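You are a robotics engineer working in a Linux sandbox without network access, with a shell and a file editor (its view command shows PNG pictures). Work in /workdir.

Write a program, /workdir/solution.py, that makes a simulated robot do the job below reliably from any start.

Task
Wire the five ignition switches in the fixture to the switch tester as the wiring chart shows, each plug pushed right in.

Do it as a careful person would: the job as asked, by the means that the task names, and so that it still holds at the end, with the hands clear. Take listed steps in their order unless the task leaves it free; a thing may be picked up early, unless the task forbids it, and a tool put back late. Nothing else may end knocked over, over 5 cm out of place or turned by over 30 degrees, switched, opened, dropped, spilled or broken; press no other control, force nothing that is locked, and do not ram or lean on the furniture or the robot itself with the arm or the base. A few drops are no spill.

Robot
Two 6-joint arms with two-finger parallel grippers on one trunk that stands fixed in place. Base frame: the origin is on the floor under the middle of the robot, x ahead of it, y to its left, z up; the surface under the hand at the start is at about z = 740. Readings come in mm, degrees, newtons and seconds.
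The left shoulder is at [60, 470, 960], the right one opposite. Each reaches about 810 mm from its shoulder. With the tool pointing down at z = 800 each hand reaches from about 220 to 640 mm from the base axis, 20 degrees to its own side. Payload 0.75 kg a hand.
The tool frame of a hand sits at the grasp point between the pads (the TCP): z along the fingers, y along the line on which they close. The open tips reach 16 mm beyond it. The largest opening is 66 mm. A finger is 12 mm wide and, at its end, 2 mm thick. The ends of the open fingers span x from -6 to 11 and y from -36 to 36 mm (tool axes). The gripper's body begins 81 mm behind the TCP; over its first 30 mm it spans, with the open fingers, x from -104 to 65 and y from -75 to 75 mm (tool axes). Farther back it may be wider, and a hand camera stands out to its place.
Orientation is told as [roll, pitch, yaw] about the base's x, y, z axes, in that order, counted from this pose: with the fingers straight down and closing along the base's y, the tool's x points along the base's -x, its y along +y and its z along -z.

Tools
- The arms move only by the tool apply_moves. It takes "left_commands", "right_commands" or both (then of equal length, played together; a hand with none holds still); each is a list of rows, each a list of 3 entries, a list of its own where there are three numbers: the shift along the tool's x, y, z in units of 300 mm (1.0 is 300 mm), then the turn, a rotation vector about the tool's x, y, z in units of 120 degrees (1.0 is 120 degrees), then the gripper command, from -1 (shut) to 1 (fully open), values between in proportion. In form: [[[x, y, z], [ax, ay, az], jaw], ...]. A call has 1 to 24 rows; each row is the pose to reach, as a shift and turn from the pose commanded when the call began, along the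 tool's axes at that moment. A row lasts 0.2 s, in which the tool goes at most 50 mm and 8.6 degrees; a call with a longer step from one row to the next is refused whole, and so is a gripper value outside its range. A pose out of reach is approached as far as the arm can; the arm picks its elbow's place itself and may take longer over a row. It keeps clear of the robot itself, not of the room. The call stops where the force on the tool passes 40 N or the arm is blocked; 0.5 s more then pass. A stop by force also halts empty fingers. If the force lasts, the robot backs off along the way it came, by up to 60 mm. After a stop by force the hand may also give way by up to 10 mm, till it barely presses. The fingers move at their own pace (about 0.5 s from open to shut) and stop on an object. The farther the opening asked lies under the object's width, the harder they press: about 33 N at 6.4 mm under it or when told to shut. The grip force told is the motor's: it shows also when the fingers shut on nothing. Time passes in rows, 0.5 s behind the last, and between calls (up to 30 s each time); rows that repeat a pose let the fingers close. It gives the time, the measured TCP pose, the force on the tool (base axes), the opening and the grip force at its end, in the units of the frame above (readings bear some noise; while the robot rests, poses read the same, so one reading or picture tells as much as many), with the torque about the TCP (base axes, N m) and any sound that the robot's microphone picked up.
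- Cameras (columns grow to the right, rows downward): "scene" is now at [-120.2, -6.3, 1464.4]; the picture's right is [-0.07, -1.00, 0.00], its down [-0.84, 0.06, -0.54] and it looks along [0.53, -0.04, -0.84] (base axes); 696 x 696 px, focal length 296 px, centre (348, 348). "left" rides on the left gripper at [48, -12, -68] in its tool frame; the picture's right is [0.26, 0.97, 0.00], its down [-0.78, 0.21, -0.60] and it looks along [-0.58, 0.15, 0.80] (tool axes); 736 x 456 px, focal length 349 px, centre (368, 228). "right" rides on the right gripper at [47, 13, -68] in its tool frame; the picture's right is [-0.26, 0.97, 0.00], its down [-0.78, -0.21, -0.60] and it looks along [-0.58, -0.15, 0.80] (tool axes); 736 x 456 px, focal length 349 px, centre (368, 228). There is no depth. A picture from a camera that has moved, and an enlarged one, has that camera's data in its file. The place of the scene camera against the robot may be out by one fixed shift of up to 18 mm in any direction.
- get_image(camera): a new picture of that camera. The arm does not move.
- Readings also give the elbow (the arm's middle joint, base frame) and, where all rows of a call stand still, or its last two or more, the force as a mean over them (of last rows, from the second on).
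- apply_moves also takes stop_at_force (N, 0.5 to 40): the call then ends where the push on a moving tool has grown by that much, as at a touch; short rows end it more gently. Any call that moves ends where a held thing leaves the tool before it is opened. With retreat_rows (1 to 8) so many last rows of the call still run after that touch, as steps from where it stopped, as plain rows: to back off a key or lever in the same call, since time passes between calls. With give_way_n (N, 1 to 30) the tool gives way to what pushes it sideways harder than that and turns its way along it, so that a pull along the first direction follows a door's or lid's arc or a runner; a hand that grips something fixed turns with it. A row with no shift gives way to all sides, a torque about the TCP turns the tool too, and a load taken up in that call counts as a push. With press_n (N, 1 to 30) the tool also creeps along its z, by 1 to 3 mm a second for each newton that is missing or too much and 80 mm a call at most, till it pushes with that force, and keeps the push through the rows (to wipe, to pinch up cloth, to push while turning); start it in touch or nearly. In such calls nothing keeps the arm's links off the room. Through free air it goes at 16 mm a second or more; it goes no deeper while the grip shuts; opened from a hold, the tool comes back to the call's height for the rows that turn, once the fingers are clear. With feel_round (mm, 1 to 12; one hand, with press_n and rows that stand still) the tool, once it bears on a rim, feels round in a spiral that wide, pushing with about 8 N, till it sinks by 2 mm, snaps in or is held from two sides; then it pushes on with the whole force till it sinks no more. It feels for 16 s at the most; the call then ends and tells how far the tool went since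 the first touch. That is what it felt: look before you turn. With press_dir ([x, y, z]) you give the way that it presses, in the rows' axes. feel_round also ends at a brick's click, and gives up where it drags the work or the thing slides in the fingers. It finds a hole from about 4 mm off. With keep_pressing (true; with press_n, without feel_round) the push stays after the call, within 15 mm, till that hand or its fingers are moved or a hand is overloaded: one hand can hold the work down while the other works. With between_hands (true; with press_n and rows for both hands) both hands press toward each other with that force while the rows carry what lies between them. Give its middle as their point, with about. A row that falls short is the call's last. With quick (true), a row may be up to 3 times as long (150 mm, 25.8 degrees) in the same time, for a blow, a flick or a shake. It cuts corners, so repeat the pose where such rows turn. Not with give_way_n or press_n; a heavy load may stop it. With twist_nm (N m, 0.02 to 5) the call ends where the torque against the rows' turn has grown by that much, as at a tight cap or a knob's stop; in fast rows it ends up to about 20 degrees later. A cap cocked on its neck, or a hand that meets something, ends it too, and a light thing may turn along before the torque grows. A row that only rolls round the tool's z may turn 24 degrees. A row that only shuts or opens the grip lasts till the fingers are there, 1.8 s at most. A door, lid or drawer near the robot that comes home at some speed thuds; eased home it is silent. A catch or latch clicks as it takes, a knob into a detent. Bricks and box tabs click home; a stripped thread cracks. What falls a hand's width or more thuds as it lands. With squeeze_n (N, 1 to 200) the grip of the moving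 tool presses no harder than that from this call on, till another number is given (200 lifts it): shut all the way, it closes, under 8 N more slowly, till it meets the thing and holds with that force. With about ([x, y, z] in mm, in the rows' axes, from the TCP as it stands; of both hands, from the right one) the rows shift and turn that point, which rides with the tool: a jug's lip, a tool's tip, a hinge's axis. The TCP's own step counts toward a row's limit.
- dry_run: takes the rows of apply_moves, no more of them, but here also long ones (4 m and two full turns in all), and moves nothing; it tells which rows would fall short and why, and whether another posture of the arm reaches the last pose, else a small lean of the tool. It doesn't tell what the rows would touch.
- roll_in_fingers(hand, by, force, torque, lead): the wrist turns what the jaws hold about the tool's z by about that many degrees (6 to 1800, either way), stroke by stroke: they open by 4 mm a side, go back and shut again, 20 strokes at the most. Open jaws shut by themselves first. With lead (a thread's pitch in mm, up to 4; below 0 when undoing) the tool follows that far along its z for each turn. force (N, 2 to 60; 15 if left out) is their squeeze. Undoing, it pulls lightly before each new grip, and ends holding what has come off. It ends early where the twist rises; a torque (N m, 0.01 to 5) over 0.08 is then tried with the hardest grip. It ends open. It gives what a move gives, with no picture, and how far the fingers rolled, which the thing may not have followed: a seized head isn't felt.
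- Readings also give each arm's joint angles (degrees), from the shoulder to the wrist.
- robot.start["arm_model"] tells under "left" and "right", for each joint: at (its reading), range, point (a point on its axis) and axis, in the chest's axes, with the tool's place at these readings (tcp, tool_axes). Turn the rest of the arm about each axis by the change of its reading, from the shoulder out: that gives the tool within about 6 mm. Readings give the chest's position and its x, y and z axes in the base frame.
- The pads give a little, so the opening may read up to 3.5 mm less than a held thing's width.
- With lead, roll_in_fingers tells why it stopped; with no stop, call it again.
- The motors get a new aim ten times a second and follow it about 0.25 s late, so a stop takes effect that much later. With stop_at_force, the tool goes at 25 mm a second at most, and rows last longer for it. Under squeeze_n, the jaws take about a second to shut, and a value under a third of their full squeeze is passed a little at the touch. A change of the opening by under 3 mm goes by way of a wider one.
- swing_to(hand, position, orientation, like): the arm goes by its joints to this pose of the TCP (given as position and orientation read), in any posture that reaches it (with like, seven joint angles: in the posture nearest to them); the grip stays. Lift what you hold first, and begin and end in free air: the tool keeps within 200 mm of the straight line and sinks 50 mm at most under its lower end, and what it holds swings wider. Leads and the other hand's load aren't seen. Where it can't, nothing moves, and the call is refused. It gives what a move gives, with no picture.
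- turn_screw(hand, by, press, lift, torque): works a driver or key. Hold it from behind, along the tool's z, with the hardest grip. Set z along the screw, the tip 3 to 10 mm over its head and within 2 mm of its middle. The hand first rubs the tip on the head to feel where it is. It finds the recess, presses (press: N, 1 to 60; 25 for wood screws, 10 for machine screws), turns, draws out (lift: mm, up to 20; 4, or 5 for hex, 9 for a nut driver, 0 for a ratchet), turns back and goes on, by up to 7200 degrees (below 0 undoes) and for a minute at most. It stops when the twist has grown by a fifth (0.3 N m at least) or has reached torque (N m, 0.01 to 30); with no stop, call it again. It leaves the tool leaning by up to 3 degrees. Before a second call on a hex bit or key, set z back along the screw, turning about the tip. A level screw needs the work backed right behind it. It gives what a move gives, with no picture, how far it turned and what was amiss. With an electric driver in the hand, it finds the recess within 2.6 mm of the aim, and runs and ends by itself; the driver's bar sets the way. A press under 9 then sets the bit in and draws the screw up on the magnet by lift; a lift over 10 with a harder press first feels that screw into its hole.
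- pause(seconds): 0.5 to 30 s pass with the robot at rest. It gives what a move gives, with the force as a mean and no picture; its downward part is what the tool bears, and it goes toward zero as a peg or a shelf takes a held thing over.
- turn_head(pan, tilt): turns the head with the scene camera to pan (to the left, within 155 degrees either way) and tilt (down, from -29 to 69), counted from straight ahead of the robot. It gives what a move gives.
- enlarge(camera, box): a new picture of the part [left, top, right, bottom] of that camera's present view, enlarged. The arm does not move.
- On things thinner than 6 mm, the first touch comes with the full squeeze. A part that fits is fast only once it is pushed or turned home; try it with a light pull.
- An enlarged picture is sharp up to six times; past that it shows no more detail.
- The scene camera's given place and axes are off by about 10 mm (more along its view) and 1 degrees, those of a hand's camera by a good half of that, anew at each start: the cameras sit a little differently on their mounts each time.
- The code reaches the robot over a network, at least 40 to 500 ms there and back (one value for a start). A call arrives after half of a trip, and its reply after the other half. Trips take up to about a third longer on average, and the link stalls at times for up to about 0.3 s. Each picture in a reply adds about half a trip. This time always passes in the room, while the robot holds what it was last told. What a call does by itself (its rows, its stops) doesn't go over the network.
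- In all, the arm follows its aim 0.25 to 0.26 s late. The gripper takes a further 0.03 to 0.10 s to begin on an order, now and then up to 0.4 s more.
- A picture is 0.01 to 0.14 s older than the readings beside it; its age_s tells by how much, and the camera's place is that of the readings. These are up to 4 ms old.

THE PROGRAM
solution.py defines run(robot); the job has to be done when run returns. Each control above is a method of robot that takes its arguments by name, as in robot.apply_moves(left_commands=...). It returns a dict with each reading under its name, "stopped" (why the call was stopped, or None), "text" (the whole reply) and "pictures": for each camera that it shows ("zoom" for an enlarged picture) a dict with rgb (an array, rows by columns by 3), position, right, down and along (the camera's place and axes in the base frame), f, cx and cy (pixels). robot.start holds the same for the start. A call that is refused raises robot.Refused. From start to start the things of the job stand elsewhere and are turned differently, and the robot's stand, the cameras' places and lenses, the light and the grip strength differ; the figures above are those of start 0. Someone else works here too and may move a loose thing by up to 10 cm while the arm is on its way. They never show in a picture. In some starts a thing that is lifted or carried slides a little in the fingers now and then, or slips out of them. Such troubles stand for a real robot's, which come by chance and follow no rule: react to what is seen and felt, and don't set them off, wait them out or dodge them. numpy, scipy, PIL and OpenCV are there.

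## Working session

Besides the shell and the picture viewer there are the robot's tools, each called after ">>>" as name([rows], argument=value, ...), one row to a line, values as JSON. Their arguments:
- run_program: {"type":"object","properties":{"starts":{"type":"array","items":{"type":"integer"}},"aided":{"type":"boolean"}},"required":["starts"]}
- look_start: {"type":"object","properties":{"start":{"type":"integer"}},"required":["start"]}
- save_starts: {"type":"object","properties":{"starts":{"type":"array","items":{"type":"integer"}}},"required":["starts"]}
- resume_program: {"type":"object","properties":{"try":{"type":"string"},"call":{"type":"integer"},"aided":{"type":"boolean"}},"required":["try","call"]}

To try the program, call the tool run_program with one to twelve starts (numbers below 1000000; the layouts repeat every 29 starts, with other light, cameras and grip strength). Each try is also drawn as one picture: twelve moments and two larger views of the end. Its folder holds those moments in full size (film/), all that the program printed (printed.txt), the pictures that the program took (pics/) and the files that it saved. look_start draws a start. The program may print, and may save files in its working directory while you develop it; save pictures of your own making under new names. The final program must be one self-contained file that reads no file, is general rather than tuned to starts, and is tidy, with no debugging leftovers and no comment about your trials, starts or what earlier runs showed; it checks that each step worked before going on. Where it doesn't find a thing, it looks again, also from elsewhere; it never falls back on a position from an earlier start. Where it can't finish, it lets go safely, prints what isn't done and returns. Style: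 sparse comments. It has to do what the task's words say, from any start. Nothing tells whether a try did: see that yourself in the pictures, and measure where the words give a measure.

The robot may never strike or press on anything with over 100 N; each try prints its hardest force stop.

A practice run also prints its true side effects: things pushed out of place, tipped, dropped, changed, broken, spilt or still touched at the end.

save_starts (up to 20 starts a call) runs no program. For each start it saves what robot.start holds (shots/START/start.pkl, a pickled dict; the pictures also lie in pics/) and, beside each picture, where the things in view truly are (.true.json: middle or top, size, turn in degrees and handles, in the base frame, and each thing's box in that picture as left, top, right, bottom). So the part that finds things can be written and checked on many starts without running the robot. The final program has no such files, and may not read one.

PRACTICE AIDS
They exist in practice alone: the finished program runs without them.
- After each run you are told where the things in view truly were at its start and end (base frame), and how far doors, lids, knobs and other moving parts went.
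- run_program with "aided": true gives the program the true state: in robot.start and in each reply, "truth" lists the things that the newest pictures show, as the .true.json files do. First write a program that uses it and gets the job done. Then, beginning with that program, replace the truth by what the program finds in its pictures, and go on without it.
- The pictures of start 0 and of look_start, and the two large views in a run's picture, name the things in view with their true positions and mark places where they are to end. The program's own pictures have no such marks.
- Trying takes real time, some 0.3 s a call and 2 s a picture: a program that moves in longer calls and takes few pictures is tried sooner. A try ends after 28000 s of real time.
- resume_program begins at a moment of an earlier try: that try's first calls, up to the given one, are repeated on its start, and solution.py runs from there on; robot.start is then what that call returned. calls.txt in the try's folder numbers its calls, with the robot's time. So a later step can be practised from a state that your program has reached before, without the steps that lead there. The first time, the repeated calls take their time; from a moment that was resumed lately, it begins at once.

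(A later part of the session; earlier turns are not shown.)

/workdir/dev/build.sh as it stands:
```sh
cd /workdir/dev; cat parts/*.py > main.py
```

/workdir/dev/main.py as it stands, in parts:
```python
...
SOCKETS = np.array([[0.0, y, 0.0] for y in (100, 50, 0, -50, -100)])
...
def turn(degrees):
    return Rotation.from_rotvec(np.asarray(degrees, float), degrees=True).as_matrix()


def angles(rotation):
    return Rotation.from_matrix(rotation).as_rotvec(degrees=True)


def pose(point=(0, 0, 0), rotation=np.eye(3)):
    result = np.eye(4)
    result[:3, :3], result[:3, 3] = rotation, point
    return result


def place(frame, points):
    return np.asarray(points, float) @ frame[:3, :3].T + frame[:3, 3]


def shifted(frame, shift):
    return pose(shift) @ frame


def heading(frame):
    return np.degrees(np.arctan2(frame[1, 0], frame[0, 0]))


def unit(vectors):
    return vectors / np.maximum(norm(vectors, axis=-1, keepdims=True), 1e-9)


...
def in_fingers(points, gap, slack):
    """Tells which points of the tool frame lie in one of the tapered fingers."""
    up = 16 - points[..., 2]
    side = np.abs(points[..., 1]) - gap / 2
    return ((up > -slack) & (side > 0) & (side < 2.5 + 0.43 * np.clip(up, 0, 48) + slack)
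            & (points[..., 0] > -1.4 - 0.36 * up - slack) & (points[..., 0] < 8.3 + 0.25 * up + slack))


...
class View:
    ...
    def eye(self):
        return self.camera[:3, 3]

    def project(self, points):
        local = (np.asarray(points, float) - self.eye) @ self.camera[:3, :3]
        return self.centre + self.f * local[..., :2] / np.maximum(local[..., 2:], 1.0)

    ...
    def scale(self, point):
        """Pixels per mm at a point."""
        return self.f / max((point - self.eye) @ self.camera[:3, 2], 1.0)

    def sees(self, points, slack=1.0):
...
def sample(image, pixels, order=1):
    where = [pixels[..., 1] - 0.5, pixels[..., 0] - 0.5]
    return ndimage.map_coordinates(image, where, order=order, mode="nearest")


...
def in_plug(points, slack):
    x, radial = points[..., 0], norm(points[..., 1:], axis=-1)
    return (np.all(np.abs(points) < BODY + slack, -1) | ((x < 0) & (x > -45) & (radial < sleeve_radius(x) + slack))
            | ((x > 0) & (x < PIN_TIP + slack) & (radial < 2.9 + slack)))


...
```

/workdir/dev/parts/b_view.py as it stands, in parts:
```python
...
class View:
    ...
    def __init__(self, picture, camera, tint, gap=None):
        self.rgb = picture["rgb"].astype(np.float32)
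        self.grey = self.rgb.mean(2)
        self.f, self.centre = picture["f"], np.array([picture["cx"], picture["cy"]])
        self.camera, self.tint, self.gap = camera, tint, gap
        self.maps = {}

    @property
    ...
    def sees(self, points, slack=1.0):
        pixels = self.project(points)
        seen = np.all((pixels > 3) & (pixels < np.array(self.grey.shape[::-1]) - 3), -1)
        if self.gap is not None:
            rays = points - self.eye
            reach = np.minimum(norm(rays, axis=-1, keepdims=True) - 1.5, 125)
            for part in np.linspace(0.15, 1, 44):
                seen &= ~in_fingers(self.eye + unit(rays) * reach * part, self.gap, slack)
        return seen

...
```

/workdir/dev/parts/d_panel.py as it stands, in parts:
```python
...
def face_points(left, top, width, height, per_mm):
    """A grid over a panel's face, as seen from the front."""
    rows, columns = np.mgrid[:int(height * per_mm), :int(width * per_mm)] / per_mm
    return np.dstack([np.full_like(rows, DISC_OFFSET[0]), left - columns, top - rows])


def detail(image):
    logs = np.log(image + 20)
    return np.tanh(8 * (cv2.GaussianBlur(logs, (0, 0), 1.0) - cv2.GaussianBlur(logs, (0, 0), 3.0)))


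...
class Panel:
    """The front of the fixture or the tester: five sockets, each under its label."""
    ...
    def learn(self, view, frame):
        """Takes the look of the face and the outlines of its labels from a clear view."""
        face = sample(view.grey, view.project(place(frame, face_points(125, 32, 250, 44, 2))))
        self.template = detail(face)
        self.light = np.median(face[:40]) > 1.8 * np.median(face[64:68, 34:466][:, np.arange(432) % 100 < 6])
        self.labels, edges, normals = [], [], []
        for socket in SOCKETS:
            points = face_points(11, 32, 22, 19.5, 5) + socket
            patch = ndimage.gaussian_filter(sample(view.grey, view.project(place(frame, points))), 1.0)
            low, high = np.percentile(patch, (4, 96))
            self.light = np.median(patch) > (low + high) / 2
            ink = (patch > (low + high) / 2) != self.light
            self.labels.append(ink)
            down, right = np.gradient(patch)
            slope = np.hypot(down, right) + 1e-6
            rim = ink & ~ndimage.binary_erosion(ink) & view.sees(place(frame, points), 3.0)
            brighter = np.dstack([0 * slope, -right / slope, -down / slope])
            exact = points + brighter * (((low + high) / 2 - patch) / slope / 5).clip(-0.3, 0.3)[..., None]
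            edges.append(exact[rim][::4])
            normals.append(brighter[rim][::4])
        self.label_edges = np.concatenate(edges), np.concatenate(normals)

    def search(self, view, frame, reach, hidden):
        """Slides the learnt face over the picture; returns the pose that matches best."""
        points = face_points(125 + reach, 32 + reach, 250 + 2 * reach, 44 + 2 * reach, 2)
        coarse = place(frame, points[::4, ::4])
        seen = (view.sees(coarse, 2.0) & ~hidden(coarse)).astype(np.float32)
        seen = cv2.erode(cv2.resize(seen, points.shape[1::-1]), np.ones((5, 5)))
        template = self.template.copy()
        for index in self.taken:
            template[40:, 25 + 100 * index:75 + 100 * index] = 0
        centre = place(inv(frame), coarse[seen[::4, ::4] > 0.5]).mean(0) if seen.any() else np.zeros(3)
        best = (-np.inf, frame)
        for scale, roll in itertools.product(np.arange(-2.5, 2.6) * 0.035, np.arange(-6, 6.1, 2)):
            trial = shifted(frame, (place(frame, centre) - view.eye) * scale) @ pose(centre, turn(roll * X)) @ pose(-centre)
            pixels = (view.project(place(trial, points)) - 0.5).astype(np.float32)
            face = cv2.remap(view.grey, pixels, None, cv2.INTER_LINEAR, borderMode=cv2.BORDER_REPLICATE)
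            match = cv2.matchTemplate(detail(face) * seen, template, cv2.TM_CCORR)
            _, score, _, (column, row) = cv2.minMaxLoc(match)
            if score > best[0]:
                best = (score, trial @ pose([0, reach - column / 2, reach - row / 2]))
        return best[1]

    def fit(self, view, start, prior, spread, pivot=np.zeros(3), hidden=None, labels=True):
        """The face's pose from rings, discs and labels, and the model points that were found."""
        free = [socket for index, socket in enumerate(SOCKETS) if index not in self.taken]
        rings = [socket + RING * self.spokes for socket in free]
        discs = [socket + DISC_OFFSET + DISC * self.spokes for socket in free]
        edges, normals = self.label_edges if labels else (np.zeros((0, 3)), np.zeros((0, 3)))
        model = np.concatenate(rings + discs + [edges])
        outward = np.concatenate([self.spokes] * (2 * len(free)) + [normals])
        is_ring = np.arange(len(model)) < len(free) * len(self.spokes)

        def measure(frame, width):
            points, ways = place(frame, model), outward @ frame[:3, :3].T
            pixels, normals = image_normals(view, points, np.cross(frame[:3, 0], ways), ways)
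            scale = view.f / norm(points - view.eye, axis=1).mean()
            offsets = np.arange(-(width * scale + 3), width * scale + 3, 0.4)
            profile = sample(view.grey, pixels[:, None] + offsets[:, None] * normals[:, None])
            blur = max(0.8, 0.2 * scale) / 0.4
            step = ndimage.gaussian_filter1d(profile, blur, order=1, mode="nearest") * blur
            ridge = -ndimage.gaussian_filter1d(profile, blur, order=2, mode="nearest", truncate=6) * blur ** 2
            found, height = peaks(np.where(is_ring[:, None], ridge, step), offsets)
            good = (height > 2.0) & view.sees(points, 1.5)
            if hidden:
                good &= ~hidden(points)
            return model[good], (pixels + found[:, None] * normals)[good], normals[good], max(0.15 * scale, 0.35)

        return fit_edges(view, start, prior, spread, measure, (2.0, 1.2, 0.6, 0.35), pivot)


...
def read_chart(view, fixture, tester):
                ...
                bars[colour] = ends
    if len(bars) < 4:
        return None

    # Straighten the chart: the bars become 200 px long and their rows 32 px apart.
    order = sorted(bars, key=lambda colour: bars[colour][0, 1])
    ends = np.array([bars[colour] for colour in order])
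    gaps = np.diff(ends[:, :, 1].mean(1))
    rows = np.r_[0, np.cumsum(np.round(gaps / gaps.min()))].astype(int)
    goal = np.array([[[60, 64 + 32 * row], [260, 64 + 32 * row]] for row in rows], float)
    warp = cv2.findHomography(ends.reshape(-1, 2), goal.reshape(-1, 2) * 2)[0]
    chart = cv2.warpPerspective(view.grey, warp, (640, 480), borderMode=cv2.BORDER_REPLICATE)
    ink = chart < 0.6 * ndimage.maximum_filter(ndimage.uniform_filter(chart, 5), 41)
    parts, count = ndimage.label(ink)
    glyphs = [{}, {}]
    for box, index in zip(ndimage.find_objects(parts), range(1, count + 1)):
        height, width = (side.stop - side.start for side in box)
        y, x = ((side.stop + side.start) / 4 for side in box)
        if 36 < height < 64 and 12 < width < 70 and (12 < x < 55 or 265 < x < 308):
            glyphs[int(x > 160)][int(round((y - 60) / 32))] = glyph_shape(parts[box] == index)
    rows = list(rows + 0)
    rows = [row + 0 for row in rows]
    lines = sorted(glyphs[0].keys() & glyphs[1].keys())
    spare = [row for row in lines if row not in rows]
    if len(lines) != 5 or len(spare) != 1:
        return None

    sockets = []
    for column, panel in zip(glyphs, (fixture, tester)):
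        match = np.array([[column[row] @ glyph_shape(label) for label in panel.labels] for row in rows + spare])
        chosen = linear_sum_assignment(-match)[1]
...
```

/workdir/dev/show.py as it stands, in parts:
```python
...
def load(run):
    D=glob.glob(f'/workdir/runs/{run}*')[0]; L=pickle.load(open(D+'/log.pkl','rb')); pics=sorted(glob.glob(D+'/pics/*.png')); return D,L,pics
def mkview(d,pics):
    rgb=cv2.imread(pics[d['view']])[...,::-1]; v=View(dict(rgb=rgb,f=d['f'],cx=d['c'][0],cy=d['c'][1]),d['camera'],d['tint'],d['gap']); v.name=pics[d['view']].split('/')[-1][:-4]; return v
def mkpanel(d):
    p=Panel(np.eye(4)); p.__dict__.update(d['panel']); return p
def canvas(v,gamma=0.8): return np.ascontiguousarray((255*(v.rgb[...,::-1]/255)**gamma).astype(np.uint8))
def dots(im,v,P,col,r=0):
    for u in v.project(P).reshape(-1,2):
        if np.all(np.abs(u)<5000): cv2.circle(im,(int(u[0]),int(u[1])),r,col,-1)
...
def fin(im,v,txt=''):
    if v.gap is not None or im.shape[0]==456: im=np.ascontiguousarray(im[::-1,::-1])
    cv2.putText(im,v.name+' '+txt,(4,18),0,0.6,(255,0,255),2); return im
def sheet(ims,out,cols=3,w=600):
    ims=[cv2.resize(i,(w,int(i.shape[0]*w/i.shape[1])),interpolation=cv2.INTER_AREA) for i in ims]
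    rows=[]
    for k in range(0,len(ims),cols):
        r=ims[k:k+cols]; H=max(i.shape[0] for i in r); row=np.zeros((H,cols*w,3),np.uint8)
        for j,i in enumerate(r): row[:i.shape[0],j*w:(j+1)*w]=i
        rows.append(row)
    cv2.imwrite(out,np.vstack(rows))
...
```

```bash
cd /workdir && cat dev/parts/f_survey.py dev/hooks.py dev/show.py dev/mont.py
```

```text
# ---------------------------------------------------------------- the workplace

TILT = 27.0


def tool_rotation(yaw=0.0, tilt=TILT, lean=0.0):
    """Fingers down, tilted toward the heading yaw, and leant about that heading."""
    return turn(yaw * Z) @ turn(lean * X) @ turn(-tilt * Y) @ DOWN


class Bench:
    """What the scene camera and a first look with each hand tell about the boxes, chart and plugs."""

    def __init__(self, robot, arms):
        self.robot, self.arms = robot, arms
        self.picture = robot.start["pictures"]["scene"]
        self.tint = bench_tint(self.picture)
        self.correction = np.eye(4)
        self.panels = self.chart = None

    def look(self, centre, radius):
        whole = View(self.picture, camera_pose(self.picture) @ self.correction, self.tint)
        size = whole.grey.shape[0]
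        half = min(size / 2, radius * whole.scale(np.array(centre, float)))
        middle = np.clip(whole.project(centre), half, size - half)
        box = np.r_[middle - half, middle + half].round().astype(int).tolist()
        picture = self.robot.enlarge(camera="scene", box=box)["pictures"]["zoom"]
        return View(picture, camera_pose(picture) @ self.correction, self.tint)

    def find_panels(self, ahead):
        spots = []
        for y in (230, 0, -230):
            view = self.look([ahead, y, SOCKET_Z], 175)
            spots += [spot for spot in view.on_level(find_rings(view), SOCKET_Z)
                      if all(norm(spot - other) > 10 for other in spots)]
        panels, sightings = [], []
        for frame in socket_rows(np.array(spots)):
            view, panel = self.look(frame[:3, 3] + 10 * Z, 150), Panel(frame)
            rings = view.on_level(find_rings(view), SOCKET_Z)
            ends = [rings[norm(rings - end, axis=1).argmin()] for end in place(frame, SOCKETS[[0, -1]])]
            start = shifted(frame, (frame[:3, 3] - view.eye) * (200 / norm(ends[0] - ends[1]) - 1))
            seen, agree = panel.fit(view, start, start, [30, 30, 30, 1.5, 1.0, 1.5], labels=False)
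            if len(agree) > 120:
                panel.learn(view, seen)
                panel.frame = pose(view.on_level(view.project(seen[:3, 3]), SOCKET_Z), turn(heading(seen) * Z))
                panels.append(panel)
                sightings.append((view, view.project(place(seen, SOCKETS))))
        if sorted(panel.light for panel in panels) != [False, True]:
            raise Trouble("the fixture and the tester were not found")
        order = np.argsort([panel.light for panel in panels])
        self.panels, self.sightings = [panels[k] for k in order], [sightings[k] for k in order]

    def arm_for(self, panel):
        return self.arms[int(panel.frame[1, 3] < np.mean([other.frame[1, 3] for other in self.panels]))]

    def inspect(self, panel):
        """Looks at a whole face with the hand; returns where that hand's readings put it, and the tool against it."""
        arm = self.arm_for(panel)
        for back, height, tilt in ((115, 125, 38), (150, 150, 38), (95, 130, 45)):
            arm.move(panel.frame @ pose([-back, 0, height], tool_rotation(0, tilt)), opening=OPEN, hold=1)
            view = arm.look()
            prior = inv(arm.tool) @ panel.frame
            start = panel.search(view, prior, 45, lambda points: np.zeros(points.shape[:-1], bool))
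            seen, agree = panel.fit(view, start, prior, [30, 30, 30, 4, 4, 4], place(inv(prior), [0, 0, 0]))
            if len(agree) > 0.6 * (360 + len(panel.label_edges[0])):
                seen, _ = panel.fit(view, seen, seen, [5, 5, 5, 2, 2, 2], labels=False)
                panel.learn(view, seen)
                level = pose(rotation=panel.frame[:3, :3] @ seen[:3, :3].T)
                return place(shifted(level, arm.reading[:3, 3]), seen[:3, 3]), inv(seen), arm.reading
        raise Trouble("a hand camera did not find the sockets")

    def align(self, spots):
        """Corrects the scene camera's pose so that it sees the sockets where the hands found them."""
        cameras = [view.camera @ inv(self.correction) for view, _ in self.sightings]

        def frames(x):
            return [pose([*part[:2], SOCKET_Z], turn(part[2] * Z)) for part in x[6:].reshape(2, 3)]

        def misfit(x):
            errors = [x[:3] / 14, x[3:6] / 0.8]
            for (view, pixels), camera, frame, spot in zip(self.sightings, cameras, frames(x), spots):
                view.camera = camera @ pose(x[:3], turn(x[3:6]))
                errors += [(view.project(place(frame, SOCKETS)) - pixels).ravel() / 0.5, (frame[:2, 3] - spot[:2]) / 4]
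            return np.concatenate(errors)

        x = least_squares(misfit, np.r_[np.zeros(6), spots[0][:2], 0, spots[1][:2], 0]).x
        self.correction = pose(x[:3], turn(x[3:6]))
        for panel, frame in zip(self.panels, frames(x)):
            panel.frame = frame

    def find_chart(self):
        middle = np.mean([panel.frame[:3, 3] for panel in self.panels], 0)
        for aside, radius in ((0, 270), (0, 380), (120, 280), (-120, 280)):
            self.chart = read_chart(self.look(middle + [190, aside, 150], radius), *self.panels)
            if self.chart:
                return
        raise Trouble("the chart could not be read")

    def survey(self):
        self.find_panels(500)
        self.find_chart()
        results = []
        for panel in self.panels:
            results.append(self.inspect(panel))
            park(self.arm_for(panel))
        self.align([spot for spot, _, _ in results])
        for panel, (_, tool, reading) in zip(self.panels, results):
            tool = panel.frame @ tool
            panel.error = tool[:3, 3] - reading[:3, 3], tool[:3, :3] @ reading[:3, :3].T

    def overview(self):
        return [self.look([380, y, TABLE], 330) for y in (250, -250)]


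def park(arm):
    arm.move(pose([290, 430 * arm.sign, 1000], tool_rotation(0, 10)), opening=OPEN, pace=45)


import sys,pickle,time,numpy as np
import main as M
LOG=[]; N=[2]; T=[0.]
def slim(v):
    if isinstance(v,M.View): return dict(view=v.tag,camera=v.camera.copy(),tint=v.tint,gap=v.gap,f=v.f,c=v.centre)
    if isinstance(v,M.Panel): return dict(panel={k:(set(x) if isinstance(x,set) else x) for k,x in v.__dict__.items() if k!='labels'})
    if callable(v): return None
    return v
def wrap(owner,name):
    f=getattr(owner,name)
    def g(*a,**k):
        args=[slim(x) for x in a]; r=f(*a,**k); LOG.append((name,args,{n:slim(x) for n,x in k.items()},r,T[0])); return r
    setattr(owner,name,g)
oi=M.View.__init__
def init(self,picture,*a,**k): oi(self,picture,*a,**k); self.tag=picture.get('tag')
M.View.__init__=init
for n in ('fit_plug','plugs_on_bench','read_chart','find_rings','find_fingers'): wrap(M,n)
wrap(M.Panel,'fit')
class Spy:
    def __init__(s,r): s.r=r; s.start=r.start; s.Refused=r.Refused; s.n=0; s.last=r.start
    def __getattr__(s,name):
        f=getattr(s.r,name)
        def g(**k):
            r=f(**k); s.n+=1; s.last=r; T[0]=r.get('time',T[0])
            for p in r.get('pictures',{}).values(): N[0]+=1; p['tag']=N[0]
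            LOG.append(('call',name,k,{a:b for a,b in r.items() if a!='pictures'},s.n))
            if 'time' in r:
                extra=[l for l in r['text'].split('\n') if not any(l.startswith(x) for x in ('time','left_','right_','chest','head')) and 'joints allow' not in l]
                if extra or r['stopped']: print('   !! call',s.n,'t',r['time'],r['stopped'],extra)
            return r
        return g
def save():
    pickle.dump(LOG,open('log.pkl','wb'))
np.set_printoptions(precision=1,suppress=True,linewidth=200)
import sys,pickle,glob,cv2,numpy as np
import main as M
from main import *
def load(run):
    D=glob.glob(f'/workdir/runs/{run}*')[0]; L=pickle.load(open(D+'/log.pkl','rb')); pics=sorted(glob.glob(D+'/pics/*.png')); return D,L,pics
def mkview(d,pics):
    rgb=cv2.imread(pics[d['view']])[...,::-1]; v=View(dict(rgb=rgb,f=d['f'],cx=d['c'][0],cy=d['c'][1]),d['camera'],d['tint'],d['gap']); v.name=pics[d['view']].split('/')[-1][:-4]; return v
def mkpanel(d):
    p=Panel(np.eye(4)); p.__dict__.update(d['panel']); return p
def canvas(v,gamma=0.8): return np.ascontiguousarray((255*(v.rgb[...,::-1]/255)**gamma).astype(np.uint8))
def dots(im,v,P,col,r=0):
    for u in v.project(P).reshape(-1,2):
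        if np.all(np.abs(u)<5000): cv2.circle(im,(int(u[0]),int(u[1])),r,col,-1)
def drawplug(im,v,fr,col=(255,0,255),r=1):
    P=plug_outline(place(inv(fr),v.eye),1.0)[0]; dots(im,v,place(fr,P),col,r); dots(im,v,place(fr,[[23,0,0]]),(0,255,255),r+1)
def fin(im,v,txt=''):
    if v.gap is not None or im.shape[0]==456: im=np.ascontiguousarray(im[::-1,::-1])
    cv2.putText(im,v.name+' '+txt,(4,18),0,0.6,(255,0,255),2); return im
def sheet(ims,out,cols=3,w=600):
    ims=[cv2.resize(i,(w,int(i.shape[0]*w/i.shape[1])),interpolation=cv2.INTER_AREA) for i in ims]
    rows=[]
    for k in range(0,len(ims),cols):
        r=ims[k:k+cols]; H=max(i.shape[0] for i in r); row=np.zeros((H,cols*w,3),np.uint8)
        for j,i in enumerate(r): row[:i.shape[0],j*w:(j+1)*w]=i
        rows.append(row)
    cv2.imwrite(out,np.vstack(rows))
def overlays(run,lo=0,hi=9999,kinds=('fit_plug','fit','plugs_on_bench')):
    D,L,pics=load(run); ims={}
    for name,a,k,r,t in L:
        if name not in kinds: continue
        d=a[1] if name=='fit' else a[0]
        if d['view'] is None or not lo<=int(pics[d['view']].split('/')[-1].split('_')[0])<=hi: continue
        if d['view'] not in ims: v=mkview(d,pics); ims[d['view']]=[canvas(v),v,'']
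        e=ims[d['view']]; im,v=e[:2]
        if name=='fit_plug': drawplug(im,v,r[0]); e[2]+=f' P{r[1]:.0f}'
        if name=='fit': dots(im,v,place(r[0],r[1]),(0,0,255)); e[2]+=f' S{len(r[1])}'
        if name=='plugs_on_bench':
            for sc,fr in r:
                u=v.project(place(fr,[[0,0,0],[35,0,0]])).astype(int); cv2.arrowedLine(im,tuple(u[0]),tuple(u[1]),(255,0,255),1); cv2.putText(im,f'{a[1][0]}{sc:.2f}',tuple(u[0]+[-10,-12]),0,0.5,(0,0,0),1)
    return [fin(*e) for e in ims.values()]
if __name__=='__main__':
    a=sys.argv; ims=overlays(a[1],int(a[2]),int(a[3]),*([a[6].split(',')] if len(a)>6 else []))
    sheet(ims,'/workdir/view/a.png',int(a[4]) if len(a)>4 else 3,int(a[5]) if len(a)>5 else 600); print(len(ims))
import sys,cv2,numpy as np,os
# usage: mont.py out cols scale files...
out,cols,sc=sys.argv[1],int(sys.argv[2]),float(sys.argv[3])
ims=[]
for f in sys.argv[4:]:
    im=cv2.imread(f)
    if im.shape[:2]==(456,736) and not f.endswith('_u.png') and not f.endswith('.jpg'): im=im[::-1,::-1].copy()
    im=cv2.resize(im,None,fx=sc,fy=sc,interpolation=cv2.INTER_AREA if sc<1 else cv2.INTER_CUBIC)
    cv2.putText(im,os.path.basename(f)[:-4],(4,14),0,0.5,(255,0,255),1)
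    ims.append(im)
H=max(i.shape[0] for i in ims);W=max(i.shape[1] for i in ims)
rows=(len(ims)+cols-1)//cols
M=np.zeros((rows*H,cols*W,3),np.uint8)
for k,i in enumerate(ims): M[k//cols*H:k//cols*H+i.shape[0],k%cols*W:k%cols*W+i.shape[1]]=i
cv2.imwrite(out,M)
```

```bash
cd /workdir && ls runs/006_start12 runs/006_start12/pics && cat runs/006_start12/printed.txt && cd dev && python show.py 006_start12 0 99 3 600 fit
```

```text
runs/006_start12:
calls.txt
film
film.png
log.pkl
pics
printed.txt
solution.py

runs/006_start12/pics:
000_left.json
000_left.png
000_right.json
000_right.png
000_scene.json
000_scene.png
004_zoom.json
004_zoom.png
005_zoom.json
005_zoom.png
006_zoom.json
006_zoom.png
007_zoom.json
007_zoom.png
008_zoom.json
008_zoom.png
009_zoom.json
009_zoom.png
012_left.json
012_left.png
014_left.json
014_left.png
017_left.json
017_left.png
True
True
TROUBLE a hand camera did not find the sockets
{'red': (0, 1), 'yellow': (1, 0), 'green': (2, 3), 'blue': (3, 4), 'white': (4, 2)}
Traceback (most recent call last):
  File "solution.py", line 21, in run
    try: job(hooks.Spy(robot))
         ~~~^^^^^^^^^^^^^^^^^^
  File "solution.py", line 12, in job
    for p in b.panels: print(p.frame[:3,3],heading(p.frame),p.error[0],angles(p.error[1]))
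                                                            ^^^^^^^
AttributeError: 'Panel' object has no attribute 'error'
5
```

View /workdir/view/a.png

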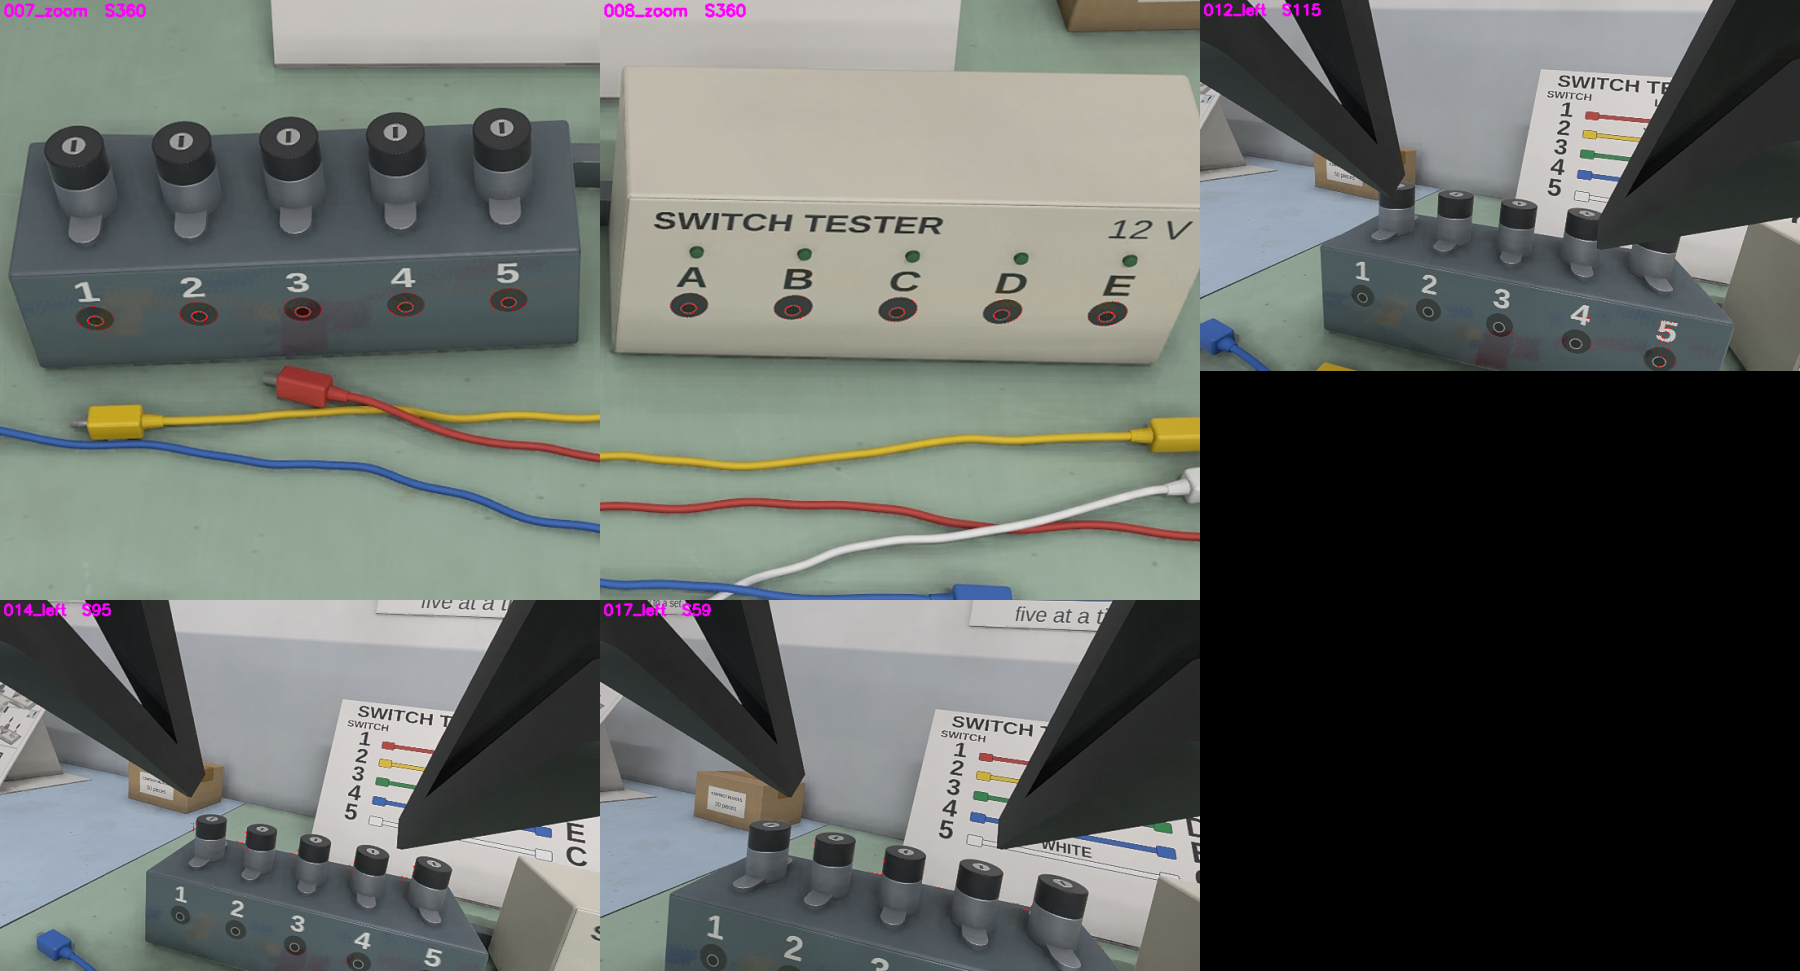

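```bash
cd /workdir/dev && cat > t2.py <<'E'
from show import *
np.set_printoptions(precision=1,suppress=True,linewidth=200)
ims=[]
for run in ('006_start12','006_start2','006_start11'):
    D,L,pics=load(run)
    n=0
    for name,a,k,r,t in L:
        if name=='fit' and a[1]['gap'] is not None and n<1:
            n+=1
            v=mkview(a[1],pics); im=canvas(v); start,prior=a[2],a[3]
            dots(im,v,place(prior,SOCKETS),(255,0,0),4); dots(im,v,place(start,SOCKETS),(0,255,0),3); dots(im,v,place(r[0],r[1]),(0,0,255))
            ims.append(fin(im,v,run))
            p=mkpanel(a[0])
            t=p.template; ims.append(cv2.cvtColor(((t+1)*127).astype(np.uint8),cv2.COLOR_GRAY2BGR))
            print(run,(inv(prior)@r[0])[:3,3],angles((inv(prior)@r[0])[:3,:3]),len(r[1]),len(p.label_edges[0]))
sheet(ims,'/workdir/view/a.png',2,736)
E
python t2.py
```

```text
006_start12 [-21.5 -14.5 -26.9] [-3.  10.6  0.8] 115 365
006_start2 [-17.7 -41.9 -16.8] [-7.2  2.8 -2. ] 158 362
006_start11 [-16.2 -16.2   2.7] [-3.4 -2.9  0.2] 708 358
```

View /workdir/view/a.png

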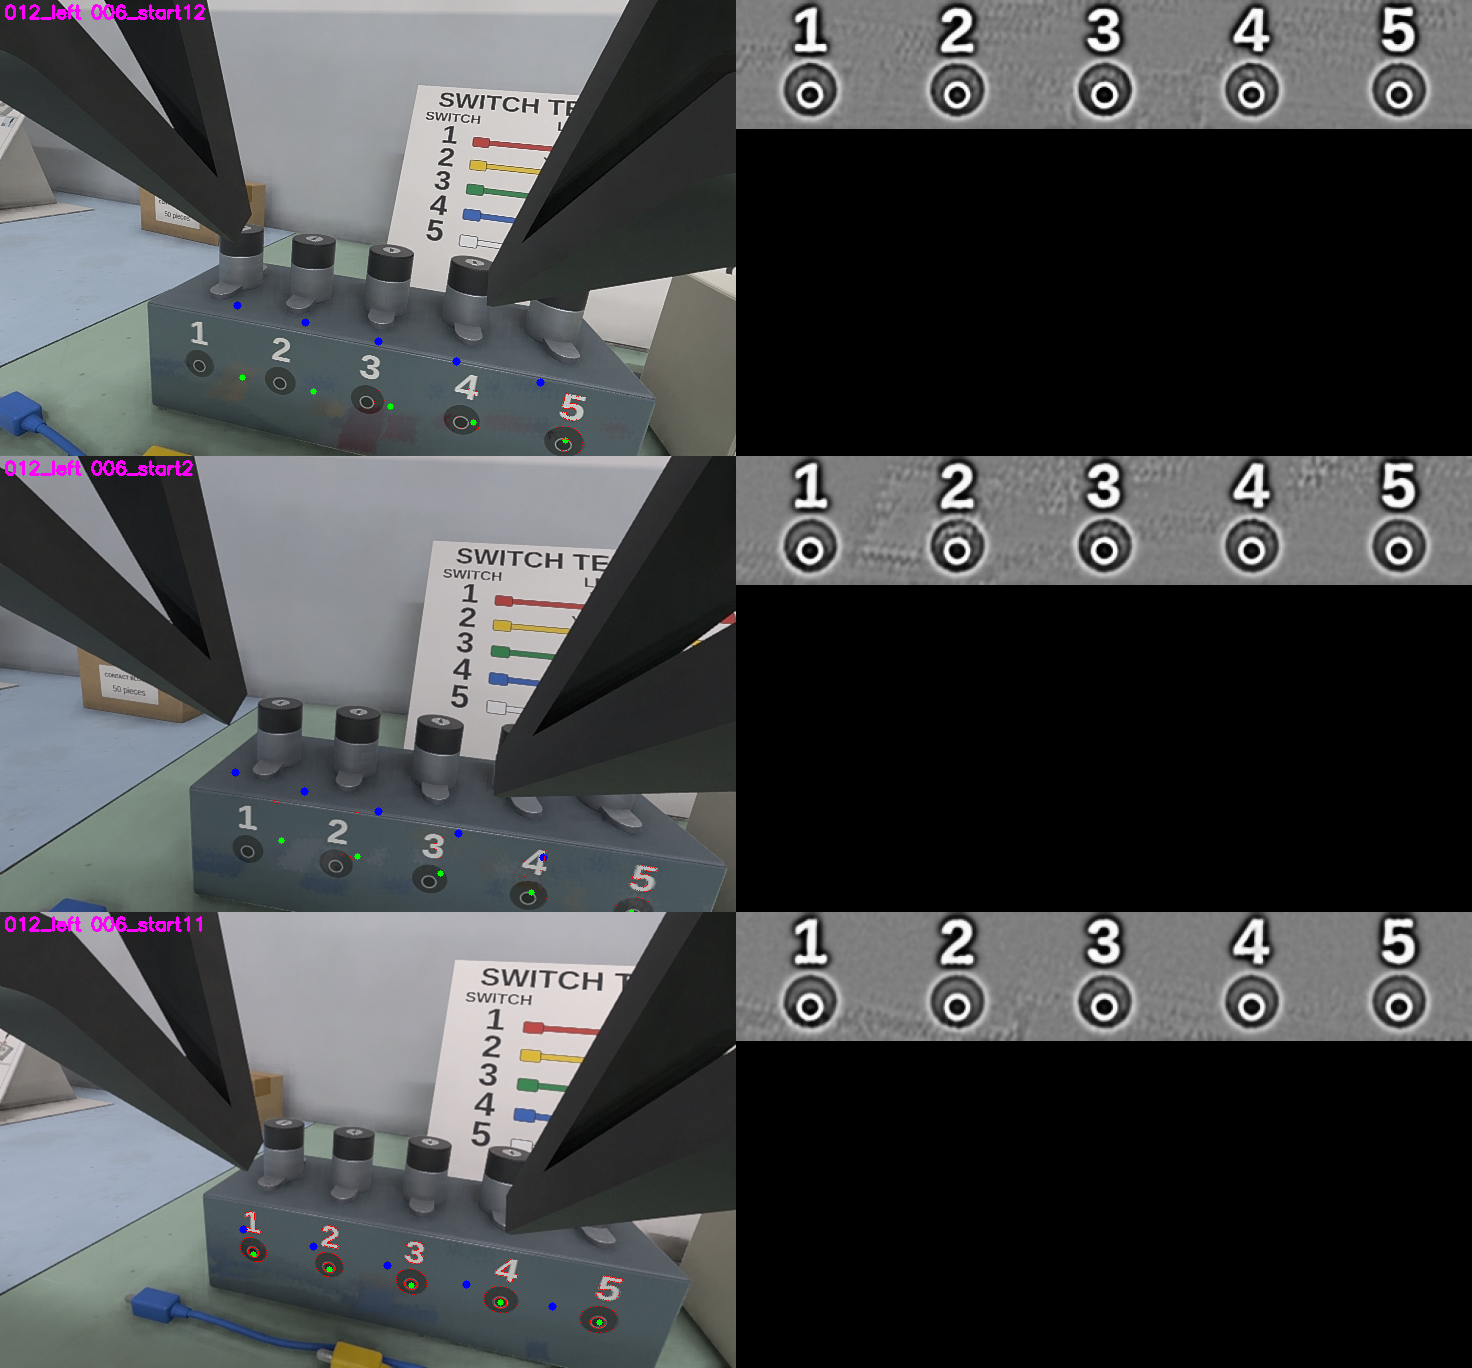

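```bash
cd /workdir/dev && ls ../shots/12 ../shots/12/pics && python - <<'E'
import json
T=json.load(open('/workdir/shots/12/pics/000_scene.true.json'))
print(type(T))
for x in (T if isinstance(T,list) else T['things']): print(x)
E
cat > t3.py <<'E'
from show import *
import json
np.set_printoptions(precision=1,suppress=True,linewidth=200)
for run in ('006_start12','006_start2','006_start11'):
    D,L,pics=load(run)
    last=None
    for name,a,k,r,t in L:
        if name=='call' and 'time' in r: last=r; 
        if name=='call' and a=='apply_moves': print('   move ->',r['left_position'],r['left_orientation'],r['left_joint angles'])
        if name=='fit' and a[1]['gap'] is None: print(run,'scene fit',r[0][:3,3],heading(r[0]))
        if name=='find_fingers': print('fingers',r[:3,3],angles(r[:3,:3]))
E
python t3.py
```

```text
../shots/12:
pics
start.pkl

../shots/12/pics:
000_left.json
000_left.png
000_left.true.json
000_right.json
000_right.png
000_right.true.json
000_scene.json
000_scene.png
000_scene.true.json
<class 'dict'>
{'name': 'red lead', 'centre': [403.0, -129.0, 743.0], 'corners': [[433.0, 119.0, 748.0], [433.0, 119.0, 748.0], [396.0, -380.0, 746.0], [396.0, -380.0, 746.0]], 'top_z': 749.0, 'box': [319, 350, 494, 368]}
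{'name': 'red plug', 'centre': [438.0, 139.0, 748.0], 'size': [13.0, 13.0, 46.0], 'yaw': 165.0, 'tilt': 90, 'foot_top_z': [740.0, 756.0], 'box': [304, 345, 319, 353]}
{'name': 'red plug', 'centre': [396.0, -401.0, 746.0], 'size': [13.0, 13.0, 46.0], 'yaw': 19.0, 'tilt': 90, 'foot_top_z': [740.0, 753.0], 'box': [494, 363, 511, 369]}
{'name': 'yellow lead', 'centre': [432.0, -43.0, 743.0], 'corners': [[447.0, -294.0, 746.0], [416.0, 207.0, 746.0], [416.0, 207.0, 746.0], [447.0, -294.0, 746.0]], 'top_z': 747.0, 'box': [287, 350, 460, 356]}
{'name': 'yellow plug', 'centre': [415.0, 228.0, 746.0], 'size': [13.0, 13.0, 46.0], 'yaw': -63.0, 'tilt': 90, 'foot_top_z': [740.0, 753.0], 'box': [272, 352, 287, 358]}
{'name': 'yellow plug', 'centre': [448.0, -314.0, 746.0], 'size': [13.0, 13.0, 46.0], 'yaw': -125.0, 'tilt': 90, 'foot_top_z': [740.0, 753.0], 'box': [459, 347, 475, 353]}
{'name': 'green lead', 'centre': [265.0, -92.0, 743.0], 'corners': [[278.0, -342.0, 746.0], [253.0, 159.0, 746.0], [253.0, 159.0, 746.0], [278.0, -342.0, 746.0]], 'top_z': 747.0, 'box': [296, 401, 491, 410]}
{'name': 'green plug', 'centre': [252.0, 180.0, 746.0], 'size': [13.0, 13.0, 46.0], 'yaw': -142.0, 'tilt': 90, 'foot_top_z': [740.0, 753.0], 'box': [279, 404, 296, 410]}
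{'name': 'green plug', 'centre': [279.0, -363.0, 746.0], 'size': [13.0, 13.0, 46.0], 'yaw': -67.0, 'tilt': 90, 'foot_top_z': [740.0, 753.0], 'box': [491, 400, 509, 406]}
{'name': 'blue lead', 'centre': [380.0, 62.0, 744.0], 'corners': [[413.0, 311.0, 746.0], [413.0, 311.0, 746.0], [351.0, -187.0, 747.0], [351.0, -187.0, 747.0]], 'top_z': 747.0, 'box': [251, 355, 426, 378]}
{'name': 'blue plug', 'centre': [415.0, 331.0, 746.0], 'size': [13.0, 13.0, 46.0], 'yaw': 14.0, 'tilt': 90, 'foot_top_z': [740.0, 753.0], 'box': [237, 351, 252, 358]}
{'name': 'blue plug', 'centre': [350.0, -207.0, 747.0], 'size': [13.0, 13.0, 46.0], 'yaw': -95.0, 'tilt': 90, 'foot_top_z': [740.0, 753.0], 'box': [426, 375, 443, 381]}
{'name': 'white lead', 'centre': [345.0, -64.0, 744.0], 'corners': [[415.0, -304.0, 747.0], [303.0, 178.0, 746.0], [303.0, 178.0, 746.0], [415.0, -304.0, 747.0]], 'top_z': 748.0, 'box': [292, 359, 466, 395]}
{'name': 'white plug', 'centre': [304.0, 199.0, 746.0], 'size': [13.0, 13.0, 46.0], 'yaw': -175.0, 'tilt': 90, 'foot_top_z': [740.0, 753.0], 'box': [275, 385, 292, 392]}
{'name': 'white plug', 'centre': [420.0, -325.0, 747.0], 'size': [13.0, 13.0, 46.0], 'yaw': -76.0, 'tilt': 89, 'foot_top_z': [740.0, 754.0], 'box': [465, 355, 480, 362]}
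{'name': 'switch fixture', 'centre': [505.0, 143.0, 797.0], 'size': [270.0, 90.0, 113.0], 'yaw': -85.0, 'tilt': 0, 'foot_top_z': [740.0, 853.0], 'box': [261, 302, 358, 346]}
fingers [-1.8  1.4 -6.3] [-0.1 -0.1  0.6]
   move -> [288.4, 430.9, 1003.5] [-0.8, -10.7, 0.3] [10.8, -30.5, 0.0, 129.9, -1.3, 70.0, 11.3]
fingers [-1.7  1.6  6.4] [-0.   0.2 -0.4]
   move -> [287.9, 430.8, 1002.6] [-0.9, -10.7, 0.2] [10.7, -30.6, 0.0, 130.1, -1.2, 69.9, 11.1]
006_start12 scene fit [457.9 135.3 810.7] 5.476677632546757
006_start12 scene fit [ 493.7 -183.2  814. ] 0.49827625683646865
   move -> [365.9, 130.1, 894.7] [1.4, -37.4, 4.3] [62.3, 18.8, 0.0, 106.0, -47.0, 50.7, 96.4]
   move -> [336.6, 125.3, 933.8] [-0.4, -38.1, 6.2] [66.6, 13.3, 0.0, 106.1, -44.7, 56.5, 96.8]
   move -> [388.7, 133.3, 906.0] [0.0, -44.6, 5.4] [61.6, 19.1, 0.0, 106.7, -57.1, 50.2, 103.9]
fingers [ 6.2 -0.7 -5.6] [-0.3 -0.3  0.8]
   move -> [289.2, 429.4, 1002.6] [-0.9, -10.7, 0.3] [11.0, -30.3, 0.0, 129.9, -1.3, 69.7, 11.5]
fingers [-3.6  1.5  2.1] [ 0.1  0.1 -0.1]
   move -> [288.7, 429.6, 1002.1] [-1.0, -10.7, 0.2] [10.9, -30.4, 0.0, 130.1, -1.1, 69.7, 11.3]
006_start2 scene fit [499.9 172.6 799.6] 0.5781769002682272
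006_start2 scene fit [ 502.3 -147.5  796.5] 0.4690048541871675
   move -> [400.1, 178.4, 896.1] [0.7, -37.3, 0.0] [53.3, 13.6, 0.0, 113.9, -49.7, 40.2, 89.1]
   move -> [369.5, 176.7, 935.9] [-0.4, -38.2, 1.1] [57.7, 6.6, 0.0, 115.3, -46.6, 46.2, 88.3]
   move -> [422.5, 178.0, 901.8] [0.7, -44.5, -0.2] [52.8, 15.2, 0.0, 114.0, -62.7, 39.4, 99.6]
fingers [ 0.2 -2.5 -5.2] [ 0.1 -0.  -0.1]
   move -> [287.4, 429.5, 1001.8] [-0.9, -10.7, 0.4] [11.2, -30.6, 0.0, 130.3, -1.4, 69.7, 11.9]
fingers [ 1.6 -1.6 -3.4] [-0.1  0.2 -0.3]
   move -> [287.1, 429.6, 1001.1] [-0.9, -10.7, 0.2] [11.1, -30.7, 0.0, 130.5, -1.3, 69.6, 11.5]
006_start11 scene fit [469.5 143.5 793.5] 5.113005547968642
006_start11 scene fit [ 496.9 -180.5  794.8] 0.7637562539284445
   move -> [364.9, 138.2, 897.4] [1.2, -36.9, 4.4] [61.7, 17.2, 0.0, 107.7, -46.6, 50.0, 95.8]
   move -> [290.9, 429.5, 1000.1] [-1.2, -11.2, 0.2] [10.7, -30.2, 0.0, 130.4, -1.0, 68.6, 11.1]
   move -> [289.8, 429.4, 999.9] [-1.4, -10.9, 0.1] [10.6, -30.3, 0.0, 130.5, -0.7, 68.9, 10.7]
   move -> [289.3, 429.7, 999.6] [-1.4, -10.8, 0.2] [10.5, -30.3, 0.0, 130.6, -0.7, 68.9, 10.7]
```

```bash
cd /workdir/dev && python - <<'E'
import re
p='parts/d_panel.py'; s=open(p).read()
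a=s.index('    def search(self'); b=s.index('    def fit(self')
s=s[:a]+'''    def search(self, view, frame, reach, hidden=None):
        """Slides the learnt face over the picture, by up to reach; returns the pose that matches best."""
        points = face_points(125 + reach, 32 + reach, 250 + 2 * reach, 44 + 2 * reach, 1)
        template = self.template.copy()
        for index in self.taken:
            template[20:, 12 + 50 * index:38 + 50 * index] = 0
        coarse = place(frame, points[::2, ::2])
        seen = view.sees(coarse, 2.0) & ~(hidden(coarse) if hidden else False)
        if not seen.any():
            return frame
        clear = np.zeros(view.grey.shape, np.float32)
        columns, rows = view.project(coarse[seen]).astype(int).T
        clear[rows, columns] = 1
        size = int(3 * view.scale(coarse[seen].mean(0))) + 2
        clear = cv2.erode(cv2.dilate(clear, np.ones((size, size))), np.ones((2 * size, 2 * size)))
        centre = np.average(place(inv(frame), coarse[seen]), 0, norm(coarse[seen] - view.eye, axis=1) ** -2) * Y
        away = place(frame, centre) - view.eye
        grey = cv2.GaussianBlur(view.grey, (0, 0), 0.3 * size / 3)
        depths = np.arange(-1, 1.01, 0.035 * norm(away) / reach) * min(reach / norm(away), 0.3)
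        best = (-np.inf, frame)
        for depth, roll, yaw in itertools.product(depths, np.arange(-7.5, 7.6, 2.5), (-6, 0, 6)):
            trial = shifted(frame, away * depth) @ pose(centre, turn([roll, 0, yaw])) @ pose(-centre)
            pixels = (view.project(place(trial, points)) - 0.5).astype(np.float32)
            face = cv2.remap(grey, pixels, None, cv2.INTER_LINEAR, borderMode=cv2.BORDER_REPLICATE)
            match = cv2.matchTemplate(detail(face) * cv2.remap(clear, pixels, None, 0), template, cv2.TM_CCORR)
            _, score, _, (column, row) = cv2.minMaxLoc(match)
            if score > best[0]:
                best = (score, trial @ pose([0, reach - column, reach - row]))
        return best[1]

'''+s[b:]
s=s.replace('''    return np.tanh(8 * (cv2.GaussianBlur(logs, (0, 0), 1.0) - cv2.GaussianBlur(logs, (0, 0), 3.0)))''','''    return np.tanh(6 * (cv2.GaussianBlur(logs, (0, 0), 0.8) - cv2.GaussianBlur(logs, (0, 0), 2.5)))''')
s=s.replace('''        face = sample(view.grey, view.project(place(frame, face_points(125, 32, 250, 44, 2))))
        self.template = detail(face)
        self.light = np.median(face[:40]) > 1.8 * np.median(face[64:68, 34:466][:, np.arange(432) % 100 < 6])
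''','''        face = sample(view.grey, view.project(place(frame, face_points(125, 32, 250, 44, 3))))
        self.template = detail(ndimage.uniform_filter(face, 3)[::3, ::3])
''')
s=s.replace('''    rows = list(rows + 0)
    rows = [row + 0 for row in rows]
''','')
s=s.replace("rows = np.r_[0, np.cumsum(np.round(gaps / gaps.min()))].astype(int)","rows = np.r_[0, np.cumsum(np.round(gaps / gaps.min()))].astype(int).tolist()")
open(p,'w').write(s)
E
sh build.sh; cat > t2.py <<'E'
from show import *
import time
np.set_printoptions(precision=1,suppress=True,linewidth=200)
ims=[]
for run in ('006_start12','006_start2','006_start11'):
    D,L,pics=load(run)
    P=None
    for name,a,k,r,t in L:
        if name=='fit' and a[1]['gap'] is None and P is None:
            P=Panel(np.eye(4)); P.learn(mkview(a[1],pics),r[0])
        if name=='fit' and a[1]['gap'] is not None and k.get('labels',True):
            if a[0]['panel']['light']: continue
            v=mkview(a[1],pics); im=canvas(v); prior=a[3]
            t0=time.time(); start=P.search(v,prior,55); t1=time.time()
            r=P.fit(v,start,prior,[30,30,30,4,4,4],place(inv(prior),[0,0,0]))
            dots(im,v,place(prior,SOCKETS),(255,0,0),4); dots(im,v,place(start,SOCKETS),(0,255,0),3); dots(im,v,place(r[0],r[1]),(0,0,255))
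            ims.append(fin(im,v,run))
            print(run,(inv(prior)@r[0])[:3,3],angles((inv(prior)@r[0])[:3,:3]),len(r[1]),len(P.label_edges[0]),round(t1-t0,1))
sheet(ims,'/workdir/view/a.png',3,500)
E
python t2.py
```

```text
Traceback (most recent call last):
  File "/workdir/dev/t2.py", line 14, in <module>
    t0=time.time(); start=P.search(v,prior,55); t1=time.time()
                          ~~~~~~~~^^^^^^^^^^^^
  File "/workdir/dev/main.py", line 433, in search
    size = int(3 * view.scale(coarse[seen].mean(0))) + 2
                   ~~~~~~~~~~^^^^^^^^^^^^^^^^^^^^^^
  File "/workdir/dev/main.py", line 129, in scale
    return self.f / max((point - self.eye) @ self.camera[:3, 2], 1.0)
                    ~~~^^^^^^^^^^^^^^^^^^^^^^^^^^^^^^^^^^^^^^^^^^^^^^
ValueError: The truth value of an array with more than one element is ambiguous. Use a.any() or a.all()
```

```bash
cd /workdir/dev && python - <<'E'
p='parts/d_panel.py'; s=open(p).read()
s=s.replace("def search(self, view, frame, reach, hidden=None):","def search(self, view, frame, reach):")
s=s.replace("seen = view.sees(coarse, 2.0) & ~(hidden(coarse) if hidden else False)","seen = view.sees(coarse, 2.0)")
s=s.replace("pivot=np.zeros(3), hidden=None, labels=True)","pivot=np.zeros(3), labels=True)")
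s=s.replace("""            if hidden:
                good &= ~hidden(points)
""","")
open(p,'w').write(s)
p='parts/b_view.py'; s=open(p).read()
s=s.replace("""        self.maps = {}
""","""        self.held = None
        self.maps = {}
""")
s=s.replace("""            for part in np.linspace(0.15, 1, 44):
                seen &= ~in_fingers(self.eye + unit(rays) * reach * part, self.gap, slack)
""","""            rays = unit(rays) * reach
            for part in np.linspace(0.15, 1, 44):
                seen &= ~in_fingers(self.eye + rays * part, self.gap, slack)
                if self.held is not None and part > 0.4:
                    seen &= ~in_plug(place(inv(self.held), self.eye + rays * part), slack)
""")
open(p,'w').write(s)
E
sh build.sh; python t2.py
```

```text
006_start12 [-40.9  -3.  -11.2] [-3.2  1.8  1.3] 714 365 3.5
006_start12 [-43.9  -5.1 -13.6] [-3.   1.9  1.1] 642 365 3.1
006_start12 [-40.6  -1.6 -12.7] [-2.5  2.3  1.6] 240 365 4.0
006_start2 [-36.1 -35.   -7. ] [-5.   1.6  4.4] 643 362 3.8
006_start2 [-40.7 -38.8  -9.7] [-4.9  1.7  4. ] 497 362 3.2
006_start2 [-1.2 36.6 26.5] [-9.2  0.8  1.5] 94 362 3.8
006_start11 [-16.2 -16.2   2.7] [-3.4 -2.9  0.2] 708 358 3.4
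```

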